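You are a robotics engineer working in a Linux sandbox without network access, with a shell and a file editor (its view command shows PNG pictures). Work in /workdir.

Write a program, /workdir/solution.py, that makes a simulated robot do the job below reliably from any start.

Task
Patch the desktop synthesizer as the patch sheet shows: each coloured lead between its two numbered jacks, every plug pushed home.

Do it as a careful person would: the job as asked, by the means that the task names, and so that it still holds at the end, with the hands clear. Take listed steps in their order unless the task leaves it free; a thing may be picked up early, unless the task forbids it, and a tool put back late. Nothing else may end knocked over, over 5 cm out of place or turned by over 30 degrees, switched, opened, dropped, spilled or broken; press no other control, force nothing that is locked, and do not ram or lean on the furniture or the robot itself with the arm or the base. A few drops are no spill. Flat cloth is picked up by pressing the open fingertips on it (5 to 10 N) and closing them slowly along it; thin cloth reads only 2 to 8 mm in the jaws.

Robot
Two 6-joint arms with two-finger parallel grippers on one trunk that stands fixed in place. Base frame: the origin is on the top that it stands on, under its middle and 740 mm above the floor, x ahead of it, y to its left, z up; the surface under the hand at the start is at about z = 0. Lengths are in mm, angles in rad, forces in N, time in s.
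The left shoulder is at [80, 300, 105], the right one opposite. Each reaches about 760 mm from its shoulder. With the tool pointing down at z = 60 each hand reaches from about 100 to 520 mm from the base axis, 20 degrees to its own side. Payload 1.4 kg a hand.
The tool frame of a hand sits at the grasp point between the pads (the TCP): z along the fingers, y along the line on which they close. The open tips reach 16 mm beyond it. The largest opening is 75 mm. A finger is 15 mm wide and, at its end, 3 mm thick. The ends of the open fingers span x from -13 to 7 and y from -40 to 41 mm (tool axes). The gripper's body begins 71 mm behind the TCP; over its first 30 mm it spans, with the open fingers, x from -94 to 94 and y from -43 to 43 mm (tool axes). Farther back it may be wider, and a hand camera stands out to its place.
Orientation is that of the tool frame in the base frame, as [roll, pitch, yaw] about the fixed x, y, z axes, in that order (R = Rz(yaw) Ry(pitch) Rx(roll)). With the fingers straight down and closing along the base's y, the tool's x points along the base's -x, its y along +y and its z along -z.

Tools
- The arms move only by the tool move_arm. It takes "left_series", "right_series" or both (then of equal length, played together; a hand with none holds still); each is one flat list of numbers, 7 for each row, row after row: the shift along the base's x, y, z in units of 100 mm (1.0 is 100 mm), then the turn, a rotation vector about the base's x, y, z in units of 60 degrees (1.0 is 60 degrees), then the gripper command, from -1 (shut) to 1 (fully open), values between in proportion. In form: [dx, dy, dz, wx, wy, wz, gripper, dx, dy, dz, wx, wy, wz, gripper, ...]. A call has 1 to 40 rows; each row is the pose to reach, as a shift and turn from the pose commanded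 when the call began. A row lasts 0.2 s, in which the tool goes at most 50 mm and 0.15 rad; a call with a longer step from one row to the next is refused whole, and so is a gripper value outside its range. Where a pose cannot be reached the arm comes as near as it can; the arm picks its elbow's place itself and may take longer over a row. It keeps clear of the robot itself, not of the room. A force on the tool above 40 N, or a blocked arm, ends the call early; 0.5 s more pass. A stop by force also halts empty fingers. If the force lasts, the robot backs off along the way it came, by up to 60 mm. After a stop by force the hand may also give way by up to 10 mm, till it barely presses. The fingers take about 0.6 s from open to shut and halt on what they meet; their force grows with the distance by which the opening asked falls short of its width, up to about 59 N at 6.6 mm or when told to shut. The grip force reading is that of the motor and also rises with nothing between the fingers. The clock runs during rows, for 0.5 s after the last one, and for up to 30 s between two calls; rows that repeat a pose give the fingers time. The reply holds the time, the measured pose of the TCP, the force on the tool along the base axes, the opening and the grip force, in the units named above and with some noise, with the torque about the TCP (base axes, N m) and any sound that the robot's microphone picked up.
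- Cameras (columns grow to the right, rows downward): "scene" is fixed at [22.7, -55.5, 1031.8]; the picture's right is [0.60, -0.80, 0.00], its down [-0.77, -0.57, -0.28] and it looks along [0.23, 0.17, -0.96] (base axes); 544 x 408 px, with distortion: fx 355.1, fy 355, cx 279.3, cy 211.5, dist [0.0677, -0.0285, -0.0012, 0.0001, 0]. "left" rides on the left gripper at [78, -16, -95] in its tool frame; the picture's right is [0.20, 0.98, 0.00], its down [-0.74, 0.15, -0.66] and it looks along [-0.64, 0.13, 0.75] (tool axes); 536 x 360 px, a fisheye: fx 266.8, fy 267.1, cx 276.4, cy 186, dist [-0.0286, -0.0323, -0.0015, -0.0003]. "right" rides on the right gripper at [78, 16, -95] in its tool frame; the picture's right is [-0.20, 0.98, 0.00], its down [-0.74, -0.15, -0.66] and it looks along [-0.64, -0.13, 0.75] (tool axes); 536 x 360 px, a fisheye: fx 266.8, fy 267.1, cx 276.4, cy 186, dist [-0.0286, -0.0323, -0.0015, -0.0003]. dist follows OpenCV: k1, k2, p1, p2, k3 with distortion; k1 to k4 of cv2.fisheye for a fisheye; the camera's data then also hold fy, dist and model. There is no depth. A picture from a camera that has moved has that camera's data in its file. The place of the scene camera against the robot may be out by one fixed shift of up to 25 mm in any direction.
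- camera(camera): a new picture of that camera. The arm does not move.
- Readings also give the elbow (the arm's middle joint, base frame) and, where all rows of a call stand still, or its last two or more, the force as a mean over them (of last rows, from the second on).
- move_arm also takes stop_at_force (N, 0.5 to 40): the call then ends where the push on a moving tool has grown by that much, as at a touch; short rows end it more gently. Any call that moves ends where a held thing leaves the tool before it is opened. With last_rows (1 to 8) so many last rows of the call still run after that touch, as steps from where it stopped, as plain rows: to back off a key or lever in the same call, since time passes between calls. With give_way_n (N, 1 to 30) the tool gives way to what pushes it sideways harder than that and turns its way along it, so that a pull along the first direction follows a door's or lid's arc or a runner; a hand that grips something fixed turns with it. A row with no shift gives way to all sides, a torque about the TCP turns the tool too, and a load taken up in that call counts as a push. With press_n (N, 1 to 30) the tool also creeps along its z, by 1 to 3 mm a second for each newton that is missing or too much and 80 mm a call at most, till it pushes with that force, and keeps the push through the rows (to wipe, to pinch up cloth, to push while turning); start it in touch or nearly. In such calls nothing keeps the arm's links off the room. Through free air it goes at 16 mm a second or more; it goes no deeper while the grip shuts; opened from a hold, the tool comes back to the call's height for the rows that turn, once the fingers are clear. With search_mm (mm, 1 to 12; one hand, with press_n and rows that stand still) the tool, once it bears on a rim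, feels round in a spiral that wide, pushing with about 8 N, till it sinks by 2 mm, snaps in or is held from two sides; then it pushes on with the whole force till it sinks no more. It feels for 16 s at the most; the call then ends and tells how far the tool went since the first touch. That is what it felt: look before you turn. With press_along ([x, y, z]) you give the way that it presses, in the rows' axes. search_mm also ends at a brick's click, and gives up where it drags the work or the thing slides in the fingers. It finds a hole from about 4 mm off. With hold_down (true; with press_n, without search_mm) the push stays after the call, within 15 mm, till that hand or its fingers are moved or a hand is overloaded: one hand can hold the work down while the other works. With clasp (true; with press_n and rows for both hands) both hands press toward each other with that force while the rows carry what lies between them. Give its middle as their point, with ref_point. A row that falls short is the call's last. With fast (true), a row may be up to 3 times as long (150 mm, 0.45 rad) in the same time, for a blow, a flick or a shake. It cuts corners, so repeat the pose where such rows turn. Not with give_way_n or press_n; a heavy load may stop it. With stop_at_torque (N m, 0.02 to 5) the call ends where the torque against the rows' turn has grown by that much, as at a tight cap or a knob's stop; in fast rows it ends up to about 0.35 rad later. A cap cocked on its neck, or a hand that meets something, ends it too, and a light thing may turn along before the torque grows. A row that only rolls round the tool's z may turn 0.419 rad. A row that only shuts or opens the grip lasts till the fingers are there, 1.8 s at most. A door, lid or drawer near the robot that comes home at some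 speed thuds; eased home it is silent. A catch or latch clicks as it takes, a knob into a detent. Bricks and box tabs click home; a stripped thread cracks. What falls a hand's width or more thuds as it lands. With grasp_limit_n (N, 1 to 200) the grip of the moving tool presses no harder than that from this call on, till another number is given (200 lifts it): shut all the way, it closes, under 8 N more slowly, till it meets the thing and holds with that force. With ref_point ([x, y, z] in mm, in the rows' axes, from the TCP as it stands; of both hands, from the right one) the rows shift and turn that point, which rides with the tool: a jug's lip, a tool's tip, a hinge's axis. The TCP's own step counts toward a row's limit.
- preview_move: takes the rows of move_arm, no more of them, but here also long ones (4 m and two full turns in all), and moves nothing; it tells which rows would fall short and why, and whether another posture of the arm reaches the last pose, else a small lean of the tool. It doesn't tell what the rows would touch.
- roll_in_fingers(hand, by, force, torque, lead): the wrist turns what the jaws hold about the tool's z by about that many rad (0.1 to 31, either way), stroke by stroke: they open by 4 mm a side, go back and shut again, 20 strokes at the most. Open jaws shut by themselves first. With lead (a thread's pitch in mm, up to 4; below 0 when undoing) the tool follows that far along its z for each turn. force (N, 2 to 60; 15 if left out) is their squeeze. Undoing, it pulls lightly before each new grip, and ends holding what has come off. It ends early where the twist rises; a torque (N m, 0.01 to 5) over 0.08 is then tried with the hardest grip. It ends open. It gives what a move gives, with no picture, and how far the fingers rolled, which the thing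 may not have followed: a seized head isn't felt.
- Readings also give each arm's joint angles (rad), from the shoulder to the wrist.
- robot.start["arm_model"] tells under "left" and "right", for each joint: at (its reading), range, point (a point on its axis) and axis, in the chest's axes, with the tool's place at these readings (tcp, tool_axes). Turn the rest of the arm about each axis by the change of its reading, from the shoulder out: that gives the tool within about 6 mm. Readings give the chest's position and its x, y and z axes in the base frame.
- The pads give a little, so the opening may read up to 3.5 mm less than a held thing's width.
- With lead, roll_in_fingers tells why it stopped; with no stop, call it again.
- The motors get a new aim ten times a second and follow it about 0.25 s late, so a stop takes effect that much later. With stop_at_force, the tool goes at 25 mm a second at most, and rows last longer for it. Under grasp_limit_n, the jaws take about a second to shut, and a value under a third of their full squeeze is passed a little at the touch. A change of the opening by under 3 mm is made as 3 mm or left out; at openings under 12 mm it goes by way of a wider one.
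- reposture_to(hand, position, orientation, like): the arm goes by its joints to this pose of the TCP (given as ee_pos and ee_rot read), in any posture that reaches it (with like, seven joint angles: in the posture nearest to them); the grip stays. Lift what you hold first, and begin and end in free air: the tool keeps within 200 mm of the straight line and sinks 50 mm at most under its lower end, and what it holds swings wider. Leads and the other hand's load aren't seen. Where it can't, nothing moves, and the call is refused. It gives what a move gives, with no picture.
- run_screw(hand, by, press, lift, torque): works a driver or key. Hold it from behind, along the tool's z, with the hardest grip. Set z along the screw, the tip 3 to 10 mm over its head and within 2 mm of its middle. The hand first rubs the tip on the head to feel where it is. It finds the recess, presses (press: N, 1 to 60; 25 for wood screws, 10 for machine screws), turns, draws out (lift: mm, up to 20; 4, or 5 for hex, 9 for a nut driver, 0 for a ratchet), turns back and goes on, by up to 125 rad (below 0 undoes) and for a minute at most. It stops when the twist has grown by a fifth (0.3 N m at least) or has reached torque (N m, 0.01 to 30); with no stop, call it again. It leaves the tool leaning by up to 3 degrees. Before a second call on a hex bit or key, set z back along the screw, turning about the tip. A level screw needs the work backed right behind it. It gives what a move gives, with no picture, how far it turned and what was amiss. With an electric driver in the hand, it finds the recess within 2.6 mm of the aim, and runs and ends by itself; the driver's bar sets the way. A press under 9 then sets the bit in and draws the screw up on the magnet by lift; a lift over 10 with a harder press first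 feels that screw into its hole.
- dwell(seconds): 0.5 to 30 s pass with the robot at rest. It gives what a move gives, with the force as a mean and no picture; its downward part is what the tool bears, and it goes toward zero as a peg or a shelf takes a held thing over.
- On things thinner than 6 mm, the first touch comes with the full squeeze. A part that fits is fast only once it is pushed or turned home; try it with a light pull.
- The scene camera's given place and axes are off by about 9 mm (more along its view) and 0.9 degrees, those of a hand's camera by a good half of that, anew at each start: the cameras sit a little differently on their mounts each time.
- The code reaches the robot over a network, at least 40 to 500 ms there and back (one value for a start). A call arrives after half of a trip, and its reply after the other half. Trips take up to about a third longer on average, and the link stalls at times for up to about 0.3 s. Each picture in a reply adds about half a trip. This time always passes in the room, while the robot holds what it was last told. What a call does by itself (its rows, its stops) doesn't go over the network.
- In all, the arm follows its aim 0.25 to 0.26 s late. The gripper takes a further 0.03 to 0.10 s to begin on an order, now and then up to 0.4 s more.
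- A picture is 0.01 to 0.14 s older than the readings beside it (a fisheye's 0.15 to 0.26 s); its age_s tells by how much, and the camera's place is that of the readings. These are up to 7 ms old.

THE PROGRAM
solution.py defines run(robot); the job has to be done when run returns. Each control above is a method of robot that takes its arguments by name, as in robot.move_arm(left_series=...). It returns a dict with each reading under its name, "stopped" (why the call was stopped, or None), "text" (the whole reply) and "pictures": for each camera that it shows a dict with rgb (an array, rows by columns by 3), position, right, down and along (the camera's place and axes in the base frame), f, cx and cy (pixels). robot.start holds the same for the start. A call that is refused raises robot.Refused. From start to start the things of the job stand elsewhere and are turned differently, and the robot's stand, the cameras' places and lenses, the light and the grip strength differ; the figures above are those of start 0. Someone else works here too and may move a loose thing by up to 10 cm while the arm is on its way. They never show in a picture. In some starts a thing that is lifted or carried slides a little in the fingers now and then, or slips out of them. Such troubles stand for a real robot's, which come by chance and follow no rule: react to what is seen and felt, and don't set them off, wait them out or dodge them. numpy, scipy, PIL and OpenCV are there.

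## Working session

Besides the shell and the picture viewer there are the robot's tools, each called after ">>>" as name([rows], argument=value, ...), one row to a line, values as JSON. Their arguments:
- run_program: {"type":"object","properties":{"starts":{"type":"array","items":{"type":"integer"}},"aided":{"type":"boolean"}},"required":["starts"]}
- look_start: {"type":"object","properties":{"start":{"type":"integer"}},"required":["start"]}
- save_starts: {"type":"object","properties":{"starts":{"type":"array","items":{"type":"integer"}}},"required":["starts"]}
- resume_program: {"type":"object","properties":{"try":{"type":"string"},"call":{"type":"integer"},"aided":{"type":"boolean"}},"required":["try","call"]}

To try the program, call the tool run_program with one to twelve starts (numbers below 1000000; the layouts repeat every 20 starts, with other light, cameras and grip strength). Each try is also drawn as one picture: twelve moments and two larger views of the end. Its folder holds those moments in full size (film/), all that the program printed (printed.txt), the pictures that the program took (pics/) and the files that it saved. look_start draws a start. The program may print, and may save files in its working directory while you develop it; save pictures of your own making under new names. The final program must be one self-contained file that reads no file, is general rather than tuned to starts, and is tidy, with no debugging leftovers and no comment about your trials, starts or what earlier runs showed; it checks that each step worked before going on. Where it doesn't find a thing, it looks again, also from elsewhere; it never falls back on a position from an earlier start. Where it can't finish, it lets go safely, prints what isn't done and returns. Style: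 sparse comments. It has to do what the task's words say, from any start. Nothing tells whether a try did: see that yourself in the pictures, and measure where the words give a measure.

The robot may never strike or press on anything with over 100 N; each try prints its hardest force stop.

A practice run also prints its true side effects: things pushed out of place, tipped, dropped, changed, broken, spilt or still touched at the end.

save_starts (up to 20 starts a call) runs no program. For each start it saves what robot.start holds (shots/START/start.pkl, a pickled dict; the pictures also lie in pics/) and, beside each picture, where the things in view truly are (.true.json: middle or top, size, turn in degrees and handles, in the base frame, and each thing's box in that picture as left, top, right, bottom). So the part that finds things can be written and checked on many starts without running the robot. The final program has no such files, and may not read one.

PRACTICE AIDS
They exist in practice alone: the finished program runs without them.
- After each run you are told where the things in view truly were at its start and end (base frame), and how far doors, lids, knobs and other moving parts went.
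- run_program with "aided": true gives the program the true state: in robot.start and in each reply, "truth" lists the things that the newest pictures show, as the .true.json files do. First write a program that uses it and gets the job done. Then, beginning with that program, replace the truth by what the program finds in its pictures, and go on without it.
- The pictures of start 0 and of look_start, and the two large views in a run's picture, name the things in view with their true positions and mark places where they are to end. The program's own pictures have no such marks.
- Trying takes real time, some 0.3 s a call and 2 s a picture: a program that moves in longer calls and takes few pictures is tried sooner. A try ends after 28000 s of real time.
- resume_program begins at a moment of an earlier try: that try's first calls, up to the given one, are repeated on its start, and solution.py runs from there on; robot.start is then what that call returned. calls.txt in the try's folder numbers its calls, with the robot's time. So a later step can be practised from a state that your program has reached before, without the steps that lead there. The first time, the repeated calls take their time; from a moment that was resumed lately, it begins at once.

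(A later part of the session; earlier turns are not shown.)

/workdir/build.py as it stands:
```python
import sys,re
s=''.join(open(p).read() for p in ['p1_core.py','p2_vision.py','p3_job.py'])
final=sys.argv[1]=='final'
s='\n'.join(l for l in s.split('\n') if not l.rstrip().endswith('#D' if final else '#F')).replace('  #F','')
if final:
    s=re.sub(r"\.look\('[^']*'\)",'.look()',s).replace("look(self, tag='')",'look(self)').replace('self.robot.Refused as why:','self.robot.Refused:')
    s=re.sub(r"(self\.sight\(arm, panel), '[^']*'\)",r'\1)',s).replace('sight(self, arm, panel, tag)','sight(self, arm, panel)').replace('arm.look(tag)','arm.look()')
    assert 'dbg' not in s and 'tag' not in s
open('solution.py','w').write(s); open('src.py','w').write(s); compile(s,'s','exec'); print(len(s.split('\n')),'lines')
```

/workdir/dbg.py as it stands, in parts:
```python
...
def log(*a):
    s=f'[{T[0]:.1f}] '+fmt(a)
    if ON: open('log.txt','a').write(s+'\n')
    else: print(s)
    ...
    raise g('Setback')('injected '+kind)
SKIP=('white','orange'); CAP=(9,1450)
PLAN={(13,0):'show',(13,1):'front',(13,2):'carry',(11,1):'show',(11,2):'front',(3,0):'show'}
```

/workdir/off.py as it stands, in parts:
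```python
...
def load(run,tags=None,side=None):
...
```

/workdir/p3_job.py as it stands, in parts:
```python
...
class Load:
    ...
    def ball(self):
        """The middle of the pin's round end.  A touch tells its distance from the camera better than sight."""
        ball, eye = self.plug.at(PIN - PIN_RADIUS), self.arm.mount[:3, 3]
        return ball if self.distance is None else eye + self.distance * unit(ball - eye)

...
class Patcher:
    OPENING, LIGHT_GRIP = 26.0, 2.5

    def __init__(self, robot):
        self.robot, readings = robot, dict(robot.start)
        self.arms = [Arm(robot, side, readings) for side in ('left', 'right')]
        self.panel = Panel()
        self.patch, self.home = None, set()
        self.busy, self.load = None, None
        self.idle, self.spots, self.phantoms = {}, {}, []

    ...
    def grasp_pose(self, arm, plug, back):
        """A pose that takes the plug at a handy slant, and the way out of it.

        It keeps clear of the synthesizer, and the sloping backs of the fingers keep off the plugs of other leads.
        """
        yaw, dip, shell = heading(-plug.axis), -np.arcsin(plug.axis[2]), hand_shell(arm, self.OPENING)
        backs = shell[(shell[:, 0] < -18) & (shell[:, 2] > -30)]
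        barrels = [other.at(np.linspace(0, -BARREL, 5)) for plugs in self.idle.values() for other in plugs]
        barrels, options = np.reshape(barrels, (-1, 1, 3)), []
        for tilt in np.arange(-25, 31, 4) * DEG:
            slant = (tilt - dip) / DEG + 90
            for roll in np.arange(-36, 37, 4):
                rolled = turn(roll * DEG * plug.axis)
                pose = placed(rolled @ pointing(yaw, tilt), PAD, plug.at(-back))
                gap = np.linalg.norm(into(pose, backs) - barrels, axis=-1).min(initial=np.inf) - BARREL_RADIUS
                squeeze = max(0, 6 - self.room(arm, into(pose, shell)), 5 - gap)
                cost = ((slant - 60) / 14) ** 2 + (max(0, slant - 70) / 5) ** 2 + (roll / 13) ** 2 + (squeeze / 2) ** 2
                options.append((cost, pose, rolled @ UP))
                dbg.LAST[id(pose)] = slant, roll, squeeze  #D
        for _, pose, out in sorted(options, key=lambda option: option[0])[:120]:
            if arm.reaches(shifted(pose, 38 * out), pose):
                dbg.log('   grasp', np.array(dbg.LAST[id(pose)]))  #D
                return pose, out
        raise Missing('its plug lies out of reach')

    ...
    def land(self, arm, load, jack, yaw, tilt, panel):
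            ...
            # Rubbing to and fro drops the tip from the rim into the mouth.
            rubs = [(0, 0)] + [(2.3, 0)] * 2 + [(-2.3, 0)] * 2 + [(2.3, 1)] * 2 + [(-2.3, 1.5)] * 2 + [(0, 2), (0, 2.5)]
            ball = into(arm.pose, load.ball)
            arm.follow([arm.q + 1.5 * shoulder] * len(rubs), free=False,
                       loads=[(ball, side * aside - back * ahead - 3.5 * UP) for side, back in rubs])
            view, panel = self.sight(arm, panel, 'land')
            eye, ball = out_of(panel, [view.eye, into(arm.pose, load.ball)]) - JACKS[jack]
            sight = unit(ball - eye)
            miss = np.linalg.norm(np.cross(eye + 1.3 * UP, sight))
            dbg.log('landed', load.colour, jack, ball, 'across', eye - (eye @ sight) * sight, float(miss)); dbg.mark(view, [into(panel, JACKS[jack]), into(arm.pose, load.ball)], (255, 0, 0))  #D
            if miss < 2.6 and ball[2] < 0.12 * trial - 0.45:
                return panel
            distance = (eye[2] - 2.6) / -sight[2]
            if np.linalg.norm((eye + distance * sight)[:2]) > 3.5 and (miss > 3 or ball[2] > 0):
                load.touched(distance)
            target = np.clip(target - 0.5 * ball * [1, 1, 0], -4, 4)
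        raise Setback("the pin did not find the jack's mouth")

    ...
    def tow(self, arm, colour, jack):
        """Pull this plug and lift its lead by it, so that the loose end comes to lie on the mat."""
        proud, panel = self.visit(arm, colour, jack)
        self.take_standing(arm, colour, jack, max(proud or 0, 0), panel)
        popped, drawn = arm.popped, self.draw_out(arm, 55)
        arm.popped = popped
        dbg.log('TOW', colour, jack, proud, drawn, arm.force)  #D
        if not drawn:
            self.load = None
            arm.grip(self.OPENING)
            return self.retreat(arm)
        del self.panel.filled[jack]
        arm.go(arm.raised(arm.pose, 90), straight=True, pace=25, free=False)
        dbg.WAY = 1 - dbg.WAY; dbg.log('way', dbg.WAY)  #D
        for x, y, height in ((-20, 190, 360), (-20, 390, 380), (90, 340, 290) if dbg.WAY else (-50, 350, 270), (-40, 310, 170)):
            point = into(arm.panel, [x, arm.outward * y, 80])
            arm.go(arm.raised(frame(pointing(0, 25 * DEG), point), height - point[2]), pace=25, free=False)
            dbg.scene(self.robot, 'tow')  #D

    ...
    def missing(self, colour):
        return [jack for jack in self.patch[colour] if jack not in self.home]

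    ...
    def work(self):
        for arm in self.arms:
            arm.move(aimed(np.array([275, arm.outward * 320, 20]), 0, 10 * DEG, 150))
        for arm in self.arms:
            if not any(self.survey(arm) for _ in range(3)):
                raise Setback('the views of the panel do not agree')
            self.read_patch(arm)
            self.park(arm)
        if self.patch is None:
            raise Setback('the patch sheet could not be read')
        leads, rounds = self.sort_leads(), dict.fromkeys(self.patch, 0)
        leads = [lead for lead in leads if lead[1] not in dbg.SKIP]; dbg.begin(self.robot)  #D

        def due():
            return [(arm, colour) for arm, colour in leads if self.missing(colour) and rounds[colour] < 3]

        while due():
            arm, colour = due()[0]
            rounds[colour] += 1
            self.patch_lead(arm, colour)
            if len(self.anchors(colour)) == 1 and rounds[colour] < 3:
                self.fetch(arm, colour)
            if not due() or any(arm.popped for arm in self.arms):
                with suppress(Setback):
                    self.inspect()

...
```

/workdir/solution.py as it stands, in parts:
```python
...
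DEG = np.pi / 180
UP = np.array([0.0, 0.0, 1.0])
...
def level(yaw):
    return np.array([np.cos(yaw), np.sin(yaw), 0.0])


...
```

```bash
cd /workdir; for p in 1_core 2_vision 3_job; do cp p$p.py old_p${p:0:1}_027.py; done; python - <<'E'
s=open('p3_job.py').read()
def rep(a,b):
    global s
    assert s.count(a)==1,(s.count(a),a); s=s.replace(a,b)
rep("        dbg.WAY = 1 - dbg.WAY; dbg.log('way', dbg.WAY)  #D\n","")
rep("(90, 340, 290) if dbg.WAY else (-50, 350, 270)","(-50, 350, 270)")
rep("""        barrels, options = np.reshape(barrels, (-1, 1, 3)), []
""","""        barrels, options = np.reshape(barrels, (-1, 1, 3)), []
        # A hand that lies across the cheek needs more room under its far end.
        if level(yaw) @ arm.panel[:3, 0] < 0.18:
            shell = shell + np.outer(shell[:, 0] < -40, [0, 0, 12])
""")
rep("""            miss = np.linalg.norm(np.cross(eye + 1.3 * UP, sight))
""","""            depth = np.clip(-ball[2], 1.3, 1.3 if load.slant - tilt > 15 * DEG else 6)  # a steep pin slips deeper in
            miss = np.linalg.norm(np.cross(eye + depth * UP, sight))
""")
rep("""    OPENING, LIGHT_GRIP = 26.0, 2.5
""","""    OPENING, LIGHT_GRIP, ROUNDS = 26.0, 2.5, 4
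""")
rep("self.missing(colour) and rounds[colour] < 3]","self.missing(colour) and rounds[colour] < self.ROUNDS]")
rep("== 1 and rounds[colour] < 3:","== 1 and rounds[colour] < self.ROUNDS:")
open('p3_job.py','w').write(s)
d=open('dbg.py').read()
d=d[:d.index("SKIP=('white','orange')")]+"CAP=(10,2200)\n"
open('dbg.py','w').write(d)
E
cat /tmp/smoke.py | head -40; python build.py final; grep -c dbg solution.py; awk 'length>120{print FILENAME":"FNR}' solution.py; python lint.py 2>&1 | grep -E "undefined|attr\?" | head; wc solution.py; python -c "import solution"
```

```text
exec(open('/tmp/geo2.py').read().split('seq=')[0])
dbg.scene=lambda *a:None; dbg.WAY=0
for c in ((270,0),(320,100),(270,-100)):
  for a in P.arms: a.panel=frame(np.eye(3),[*c,50])
  for k,col,j in ((0,'b',12),(1,'p',15),(0,'y',9)):
    a=P.arms[k]; P.panel.filled={1:'r',2:'r',10:'g',5:'g',15:'p',12:'b',9:'y'}; P.home=set(P.panel.filled); P.park(a); a.readings[a.side+'_grip_width']=12.6
    real=a.look; v=real(); a.look=lambda t='':v; P.locate=lambda *x,**k:a.panel; import src; src.standing_height=lambda *x:0.5
    P.tow(a,col,j); print(c,col,a.pose[:3,3].round(),np.degrees(P.load.slant).round(),end='; ')
    L=P.load; L.see=lambda v:1; P.present(a,L,j)
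    P.panel.filled[j]=col
    if k==0:
      for kind in ('carry','front','show'):
        jj={12:13,9:11}[j]; dbg.PLAN={(jj,0):kind}; dbg.DONE=set(); a.move(frame(pointing(-.5,-10*DEG),into(a.panel,[-65,230,20]))); L=Load(a,col,slanted(67*DEG,19)); L.see=lambda v:1
        try: dbg.inject(P,a,L,jj,vars(src))
        except Setback as e: print(e,a.pose[:2,3].round(),end=' ')
    a.look=real; print()
1732 lines
0
 1731 11091 88584 solution.py
```

```bash
cd /workdir; cat p1_core.py | grep -v '#D$'
```

```text
"""Patch the synthesizer as its patch sheet shows.

Each plug is found with a hand camera and picked off the mat.  Its tip is steered into the mouth of its jack
by sight, the hand swings it upright there in a light grip and pushes it home.  Millimetres and radians.
"""
import copy
from contextlib import suppress
from itertools import product

import cv2
import numpy as np
from scipy import ndimage
from scipy.optimize import least_squares
from scipy.spatial.transform import Rotation

DEG = np.pi / 180
UP = np.array([0.0, 0.0, 1.0])

# The synthesizer, in a frame on its panel midway between the jacks.
PANEL_HEIGHT, MAT = 50.0, -42.0
JACKS = {1 + 8 * row + col: np.array([27 - 54 * row, 42.0 * (3.5 - col), 0.0]) for row in (0, 1) for col in range(8)}
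FRONT, BACK, CHEEK = -66.0, 104.0, 188.0

# A plug, along its axis from the barrel's front face.
PIN, PIN_RADIUS, BARREL, BARREL_RADIUS = 29.5, 3.05, 32.0, 6.8
SUNK = 22.7  # a plug that stands less proud than this has its pin in the jack's bore
SEATED = 2.75  # and one that seems less proud than this is home

# The middle and the half width of each colour's range of hues, in degrees.
HUES = {'red': (-4, 13), 'orange': (23, 9), 'yellow': (55, 18),
        'green': (139, 22), 'blue': (224, 22), 'purple': (270, 22)}

PAD = np.array([-0.5, 0.0, 10.0])
FINGERTIPS = np.array([[4.0, -39.3, 16.0], [4.0, 39.3, 16.0]])
JOINTS = [0, 1, 3, 4, 5, 6]
JOINT_PLAY = np.array([0.3, 0.65, 0.55, 0.35, 0.45, 0.37]) * DEG
JOINT_STIFFNESS = np.array([80.0, 80.0, 80.0, 10.0, 10.0, 10.0]) * 1000


class Setback(Exception):
    """A step did not work out."""


class Missing(Setback):
    """A plug is nowhere to be seen, or lies where the hand cannot take it."""


def turn(vector):
    return Rotation.from_rotvec(vector).as_matrix()


def turn_vector(matrix):
    return Rotation.from_matrix(matrix).as_rotvec()


def frame(rotation, origin):
    pose = np.eye(4)
    pose[:3, :3], pose[:3, 3] = rotation, origin
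    return pose


def nudge(six):
    return frame(turn(six[3:6]), six[:3])


def shifted(pose, by):
    return frame(pose[:3, :3], pose[:3, 3] + by)


def into(pose, points):
    """Points given in the frame `pose`, in the frame that it stands in."""
    return np.asarray(points, float) @ pose[:3, :3].T + pose[:3, 3]


def out_of(pose, points):
    return (np.asarray(points, float) - pose[:3, 3]) @ pose[:3, :3]


def unit(vectors):
    return vectors / np.maximum(np.linalg.norm(vectors, axis=-1, keepdims=True), 1e-9)


def heading(vector):
    return np.arctan2(vector[1], vector[0])


def level(yaw):
    return np.array([np.cos(yaw), np.sin(yaw), 0.0])


def pointing(yaw, tilt):
    """Fingers down, then swung by `tilt` towards the heading `yaw`; the camera trails behind."""
    return turn([0, 0, yaw]) @ turn([0, -tilt, 0]) @ np.diag([-1.0, 1.0, -1.0])


class Chain:
    """Kinematics of one arm."""

    def __init__(self, start, side):
        model, chest = start['arm_model'][side], np.array(start['chest position'])
        self.at = np.array(model['at'])[JOINTS]
        self.low, self.high = np.array(model['range'])[JOINTS].T
        self.points = np.array(model['point'])[JOINTS] + chest
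        self.axes = unit(np.array(model['axis'])[JOINTS])
        self.tool = frame(turn(turn_vector(np.array(model['tool_axes']).T)), np.array(model['tcp']) + chest)

    def _links(self, q):
        pose, points, axes = np.eye(4), [], []
        for point, axis, rotation in zip(self.points, self.axes, turn(self.axes * (q - self.at)[:, None])):
            points.append(into(pose, point))
            axes.append(pose[:3, :3] @ axis)
            pose = pose @ frame(rotation, point - rotation @ point)
        return pose @ self.tool, np.array(points), np.array(axes)

    def pose(self, q):
        return self._links(q)[0]

    def jacobian(self, q, point):
        _, points, axes = self._links(q)
        return np.vstack([np.cross(axes, point - points).T, axes.T])

    def solve(self, goal, q):
        """Joint angles for a pose, and by how much they miss it."""
        weight = np.array([1, 1, 1, 200, 200, 200])
        for _ in range(40):
            pose, points, axes = self._links(q)
            error = weight * np.r_[goal[:3, 3] - pose[:3, 3], turn_vector(goal[:3, :3] @ pose[:3, :3].T)]
            if np.linalg.norm(error) < 0.03:
                break
            jac = weight[:, None] * np.vstack([np.cross(axes, pose[:3, 3] - points).T, axes.T])
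            step = np.linalg.solve(jac.T @ jac + 30 * np.eye(6), jac.T @ error)
            q = np.clip(q + step * min(1, 0.5 / np.abs(step).max()), self.low, self.high)
        return q, np.linalg.norm(error)


class Arm:
    """Moves one arm in calibrated coordinates and makes up for the play that friction gives its joints."""

    def __init__(self, robot, side, readings):
        self.robot, self.side, self.readings = robot, side, readings
        self.outward = 1 if side == 'left' else -1
        self.chain = Chain(robot.start, side)
        self.offsets, self.mount, self.given_mount = np.zeros(6), None, None
        self.panel, self.white = None, np.ones(3)
        self.sag, self.play, self.strain = np.zeros(6), JOINT_PLAY.copy(), np.zeros(6)
        self.aim, self.aim_known = self.q, False
        self.opening, self.snapped, self.popped = 75.0, False, False

    @property
    def q(self):
        return np.array(self.readings[self.side + '_joint angles'])[JOINTS]

    @property
    def pose(self):
        return self.pose_at(self.q)

    @property
    def width(self):
        return self.readings[self.side + '_grip_width']

    @property
    def force(self):
        return np.array(self.readings[self.side + '_contact_force'])

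    @property
    def snagged(self):
        """Whether something holds the hand back, in free air."""
        return self.force[2] < -6.5 or np.linalg.norm(self.force) > 11

    def pose_at(self, q):
        return self.chain.pose(q + self.offsets)

    def bearing(self, point):
        return heading(point - self.chain.points[0])

    def seed(self, goal):
        return np.r_[self.bearing(goal[:3, 3]), 0.4, 1.4, 1.2, 1.57, 0]

    def solve(self, goal, margin=2.5 * DEG):
        """Joint readings that put the tool at `goal`, or None."""
        q, miss = self.chain.solve(goal, self.seed(goal))
        q = q - self.offsets
        inside = np.all(q > self.chain.low + margin) and np.all(q < self.chain.high - margin)
        return q if miss < 0.5 and inside else None

    def nearest(self, goal, seed):
        q, miss = self.chain.solve(goal, seed + self.offsets)
        if miss > 25:
            raise Setback('out of reach')
        q = q - self.offsets
        return np.clip(q, self.chain.low + 0.5 * DEG, self.chain.high - 0.5 * DEG)

    def _rows(self, aims):
        base, rows = self.chain.pose(self.aim), []
        for aim in aims:
            pose = self.chain.pose(aim)
            rows += [*(pose[:3, 3] - base[:3, 3]) / 100, *turn_vector(pose[:3, :3] @ base[:3, :3].T) / (60 * DEG),
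                     self.opening / 37.5 - 1]
        return {self.side + '_series': [float(value) for value in rows]}

    def _steps(self, start, end, length, angle):
        """Joint angles from `start` to `end`, in steps no longer than given."""
        count = 1
        while True:
            path = np.linspace(start, end, count + 1)
            poses = np.array([self.chain.pose(q) for q in path])
            moves = np.linalg.norm(np.diff(poses[:, :3, 3], axis=0), axis=1)
            turns = Rotation.from_matrix(poses[1:, :3, :3] @ poses[:-1, :3, :3].transpose(0, 2, 1)).magnitude()
            excess = max(moves.max() / length, turns.max() / angle)
            if excess <= 1:
                return list(path[1:])
            count = max(count + 1, int(count * excess))

    def listen(self, reply):
        """A plug snaps as it goes home and pops as it is pulled."""
        heard = reply.get('text', '').partition('heard:')[2]
        self.snapped |= 'snap' in heard
        self.popped |= 'pop' in heard

    def command(self, aims, **options):
        """Send joint aims as they are.  Returns whether the arm took all of them."""
        rows = []
        for aim in aims:
            aim = np.clip(aim, self.chain.low + 0.1 * DEG, self.chain.high - 0.1 * DEG)
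            rows += self._steps(rows[-1] if rows else self.aim, aim, 47, 0.145)
        for first in range(0, len(rows), 40):
            part = rows[first:first + 40]
            reply = self.robot.move_arm(**self._rows(part), **options)
            self.readings.update(reply)
            self.aim = part[-1]
            self.listen(reply)
            if reply['stopped'] or 'out of reach' in reply['text']:
                self.aim, self.aim_known = self.q, False
                return False
        return True

    def anchor(self):
        """Make the commanded pose known again by commanding the present one outright."""
        aim, pose = self.q, self.chain.pose(self.q)
        try:
            reply = self.robot.reposture_to(hand=self.side, position=pose[:3, 3].tolist(),
                                            orientation=Rotation.from_matrix(pose[:3, :3]).as_euler('xyz').tolist(),
                                            like=self.readings[self.side + '_joint angles'])
        except self.robot.Refused as why:
            return
        self.readings.update(reply)
        self.aim, self.aim_known = aim, True

    def windup(self, q, point, force):
        """How far the aims of the soft joints must lie beyond `q` to exert `force` at `point`."""
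        return force @ self.chain.jacobian(q + self.offsets, point)[:3] / JOINT_STIFFNESS

    def reaches(self, *goals, push=0.0, margin=2.5 * DEG):
        """Whether the tool can take these poses clear of the robot, and push down in the last one."""
        aims = [self.solve(goal, margin) for goal in goals]
        if any(aim is None for aim in aims):
            return False
        aims.append(aims[-1] + self.windup(aims[-1], goals[-1][:3, 3], -push * UP))
        text = self.robot.preview_move(**self._rows(aims))['text']
        return "robot's body" not in text

    def follow(self, path, free=True, hold=1, loads=None):
        """Take the joints along `path`; each aim leads by the joint's play in the way that it turns.

        `loads` gives for each step a point and the force that the soft joints are wound up to exert there.
        """
        start = last = self.q
        way, aims = np.zeros(6), []
        for index, q in enumerate(path):
            moving = np.abs(q - last) > 0.06 * DEG
            way = np.where(moving, np.sign(q - last), way)
            last = np.where(moving, q, last)
            aims.append(q + self.sag + self.strain + way * self.play)
            if loads is not None:
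                aims[-1] += self.windup(q, *loads[index])
        done = self.command(aims + aims[-1:] * hold)
        if done and free and self.aim_known:
            moved = (way != 0) & (np.abs(self.q - start) > 0.2 * DEG)
            surprise = np.clip(path[-1] - self.q, -0.6 * DEG, 0.6 * DEG) * moved
            self.sag += 0.25 * surprise
            self.play = np.clip(self.play + 0.08 * way * surprise, 0.6 * JOINT_PLAY, 1.6 * JOINT_PLAY)
        return done

    def route(self, goals, pace=35.0, straight=False):
        """A joint path through the poses `goals` that starts and ends gently."""
        path = [self.q]
        for goal in goals:
            if straight:
                start = self.pose_at(path[-1])
                shift, swing = goal[:3, 3] - start[:3, 3], turn_vector(goal[:3, :3] @ start[:3, :3].T)
                count = int(max(np.linalg.norm(shift) / 15, np.linalg.norm(swing) / 0.1)) + 1
                for part in np.linspace(0, 1, count + 1)[1:]:
                    pose = frame(turn(part * swing) @ start[:3, :3], start[:3, 3] + part * shift)
                    path.append(self.nearest(pose, path[-1]))
            else:
                path += self._steps(path[-1], self.nearest(goal, self.seed(goal) - self.offsets), 15, 0.1)
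        poses = np.array([self.pose_at(q) for q in path])
        if poses[:, 2, 3].min() < min(pose[2, 3] for pose in [poses[0], *goals]) - 20:
            raise Setback('the way there dips too low')
        moves = np.linalg.norm(np.diff(poses[:, :3, 3], axis=0), axis=1) / pace
        turns = Rotation.from_matrix(poses[1:, :3, :3] @ poses[:-1, :3, :3].transpose(0, 2, 1)).magnitude() / 0.125
        clock = np.r_[0, np.cumsum(np.maximum(moves, turns) + 1e-6)]
        speeds = np.ones(int(clock[-1] + 1.9) + 1)
        speeds[0], speeds[-2:] = 0.5, speeds[-2:] * [0.6, 0.25]
        times = clock[-1] * np.cumsum(speeds) / speeds.sum()
        return list(np.array([np.interp(times, clock, joint) for joint in np.array(path).T]).T)

    def move(self, *goals, pace=35.0, straight=False, free=True):
        self.strain[:] = 0
        if free and not self.aim_known:
            self.anchor()
        return self.follow(self.route(goals, pace, straight), free)

    def go(self, *goals, **options):
        """Like `move`, but the tool has to get there, or very nearly."""
        if not self.move(*goals, **options):
            if self.readings['stopped'] or np.linalg.norm(self.pose[:3, 3] - goals[-1][:3, 3]) > 8:
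                raise Setback('the arm was stopped on its way')

    def raised(self, pose, by):
        """`pose` lifted, with the fingers swung forward as far as the wrist needs for that."""
        across = np.cross(level(self.bearing(pose[:3, 3])), UP)
        for lean in np.arange(0, 60, 5) * DEG:
            goal = frame(turn(lean * across) @ pose[:3, :3], pose[:3, 3] + by * UP)
            if self.solve(goal) is not None:
                return goal
        return pose

    def rise(self, height):
        """Straight up, if the tool is lower than this."""
        if self.pose[2, 3] < height:
            self.move(self.raised(self.pose, height - self.pose[2, 3]), straight=True, pace=25, free=False)

    def relax(self):
        self.command([self.q + self.sag] * 2)

    def grip(self, opening, rows=3, **options):
        self.opening = opening
        self.command([self.aim] * rows, **options)

    def look(self, tag=''):
        reply = self.robot.camera(camera=self.side)
        picture = reply['pictures'][self.side]
        self.listen(reply)
        if self.mount is None:
            axes = np.array([picture['right'], picture['down'], picture['along']]).T
            self.mount = np.linalg.inv(self.chain.pose(self.q)) @ frame(turn(turn_vector(axes)), picture['position'])
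            self.given_mount = self.mount
        view = View(picture, self.q, self.pose @ self.mount, self.white)
        return view
```

```bash
cd /workdir; cat build.py; grep -n "tag\|as why\|look(" solution.py | head -30; python build.py dev >/dev/null; sed -i 's/dbg.WAY=0//' /tmp/smoke.py; timeout 250 python /tmp/smoke.py 2>&1 | tail -3 | cut -c1-200; python build.py final; cp solution.py final_028.py
```

```text
import sys,re
s=''.join(open(p).read() for p in ['p1_core.py','p2_vision.py','p3_job.py'])
final=sys.argv[1]=='final'
s='\n'.join(l for l in s.split('\n') if not l.rstrip().endswith('#D' if final else '#F')).replace('  #F','')
if final:
    s=re.sub(r"\.look\('[^']*'\)",'.look()',s).replace("look(self, tag='')",'look(self)').replace('self.robot.Refused as why:','self.robot.Refused:')
    s=re.sub(r"(self\.sight\(arm, panel), '[^']*'\)",r'\1)',s).replace('sight(self, arm, panel, tag)','sight(self, arm, panel)').replace('arm.look(tag)','arm.look()')
    assert 'dbg' not in s and 'tag' not in s
open('solution.py','w').write(s); open('src.py','w').write(s); compile(s,'s','exec'); print(len(s.split('\n')),'lines')
341:    def look(self):
931:            view = arm.look()
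955:                view = arm.look()
974:                self.patch = read_sheet(arm.look(), arm.panel)
993:        view = arm.look()
997:    def overlook(self, arm, x, y):
1010:        goal = self.overlook(arm, -45, arm.outward * (370 if self.home else 300))
1036:            view = arm.look()
1092:            goal = self.overlook(arm, x, arm.outward * y)
1095:            view = arm.look()
1099:                view = arm.look()
1138:        view = arm.look()
1201:        if self.load.see(arm.look()) < 0.4:
1341:            view = arm.look()
1508:        view = arm.look()
1614:            except Exception as why:
1630:        except Exception as why:
1639:            view = arm.look()
1725:    except (Setback, robot.Refused) as why:
(270, -100) b [230. 210. 169.] 31.0; injected carry [174.  10.] injected front [145. 179.] injected show [ 246. -144.] 
(270, -100) p [ 229. -409.  171.] 31.0; 
(270, -100) y [230. 210. 169.] 31.0; injected carry [174.   9.] injected front [145. 179.] injected show [248. -23.] 
1732 lines
```

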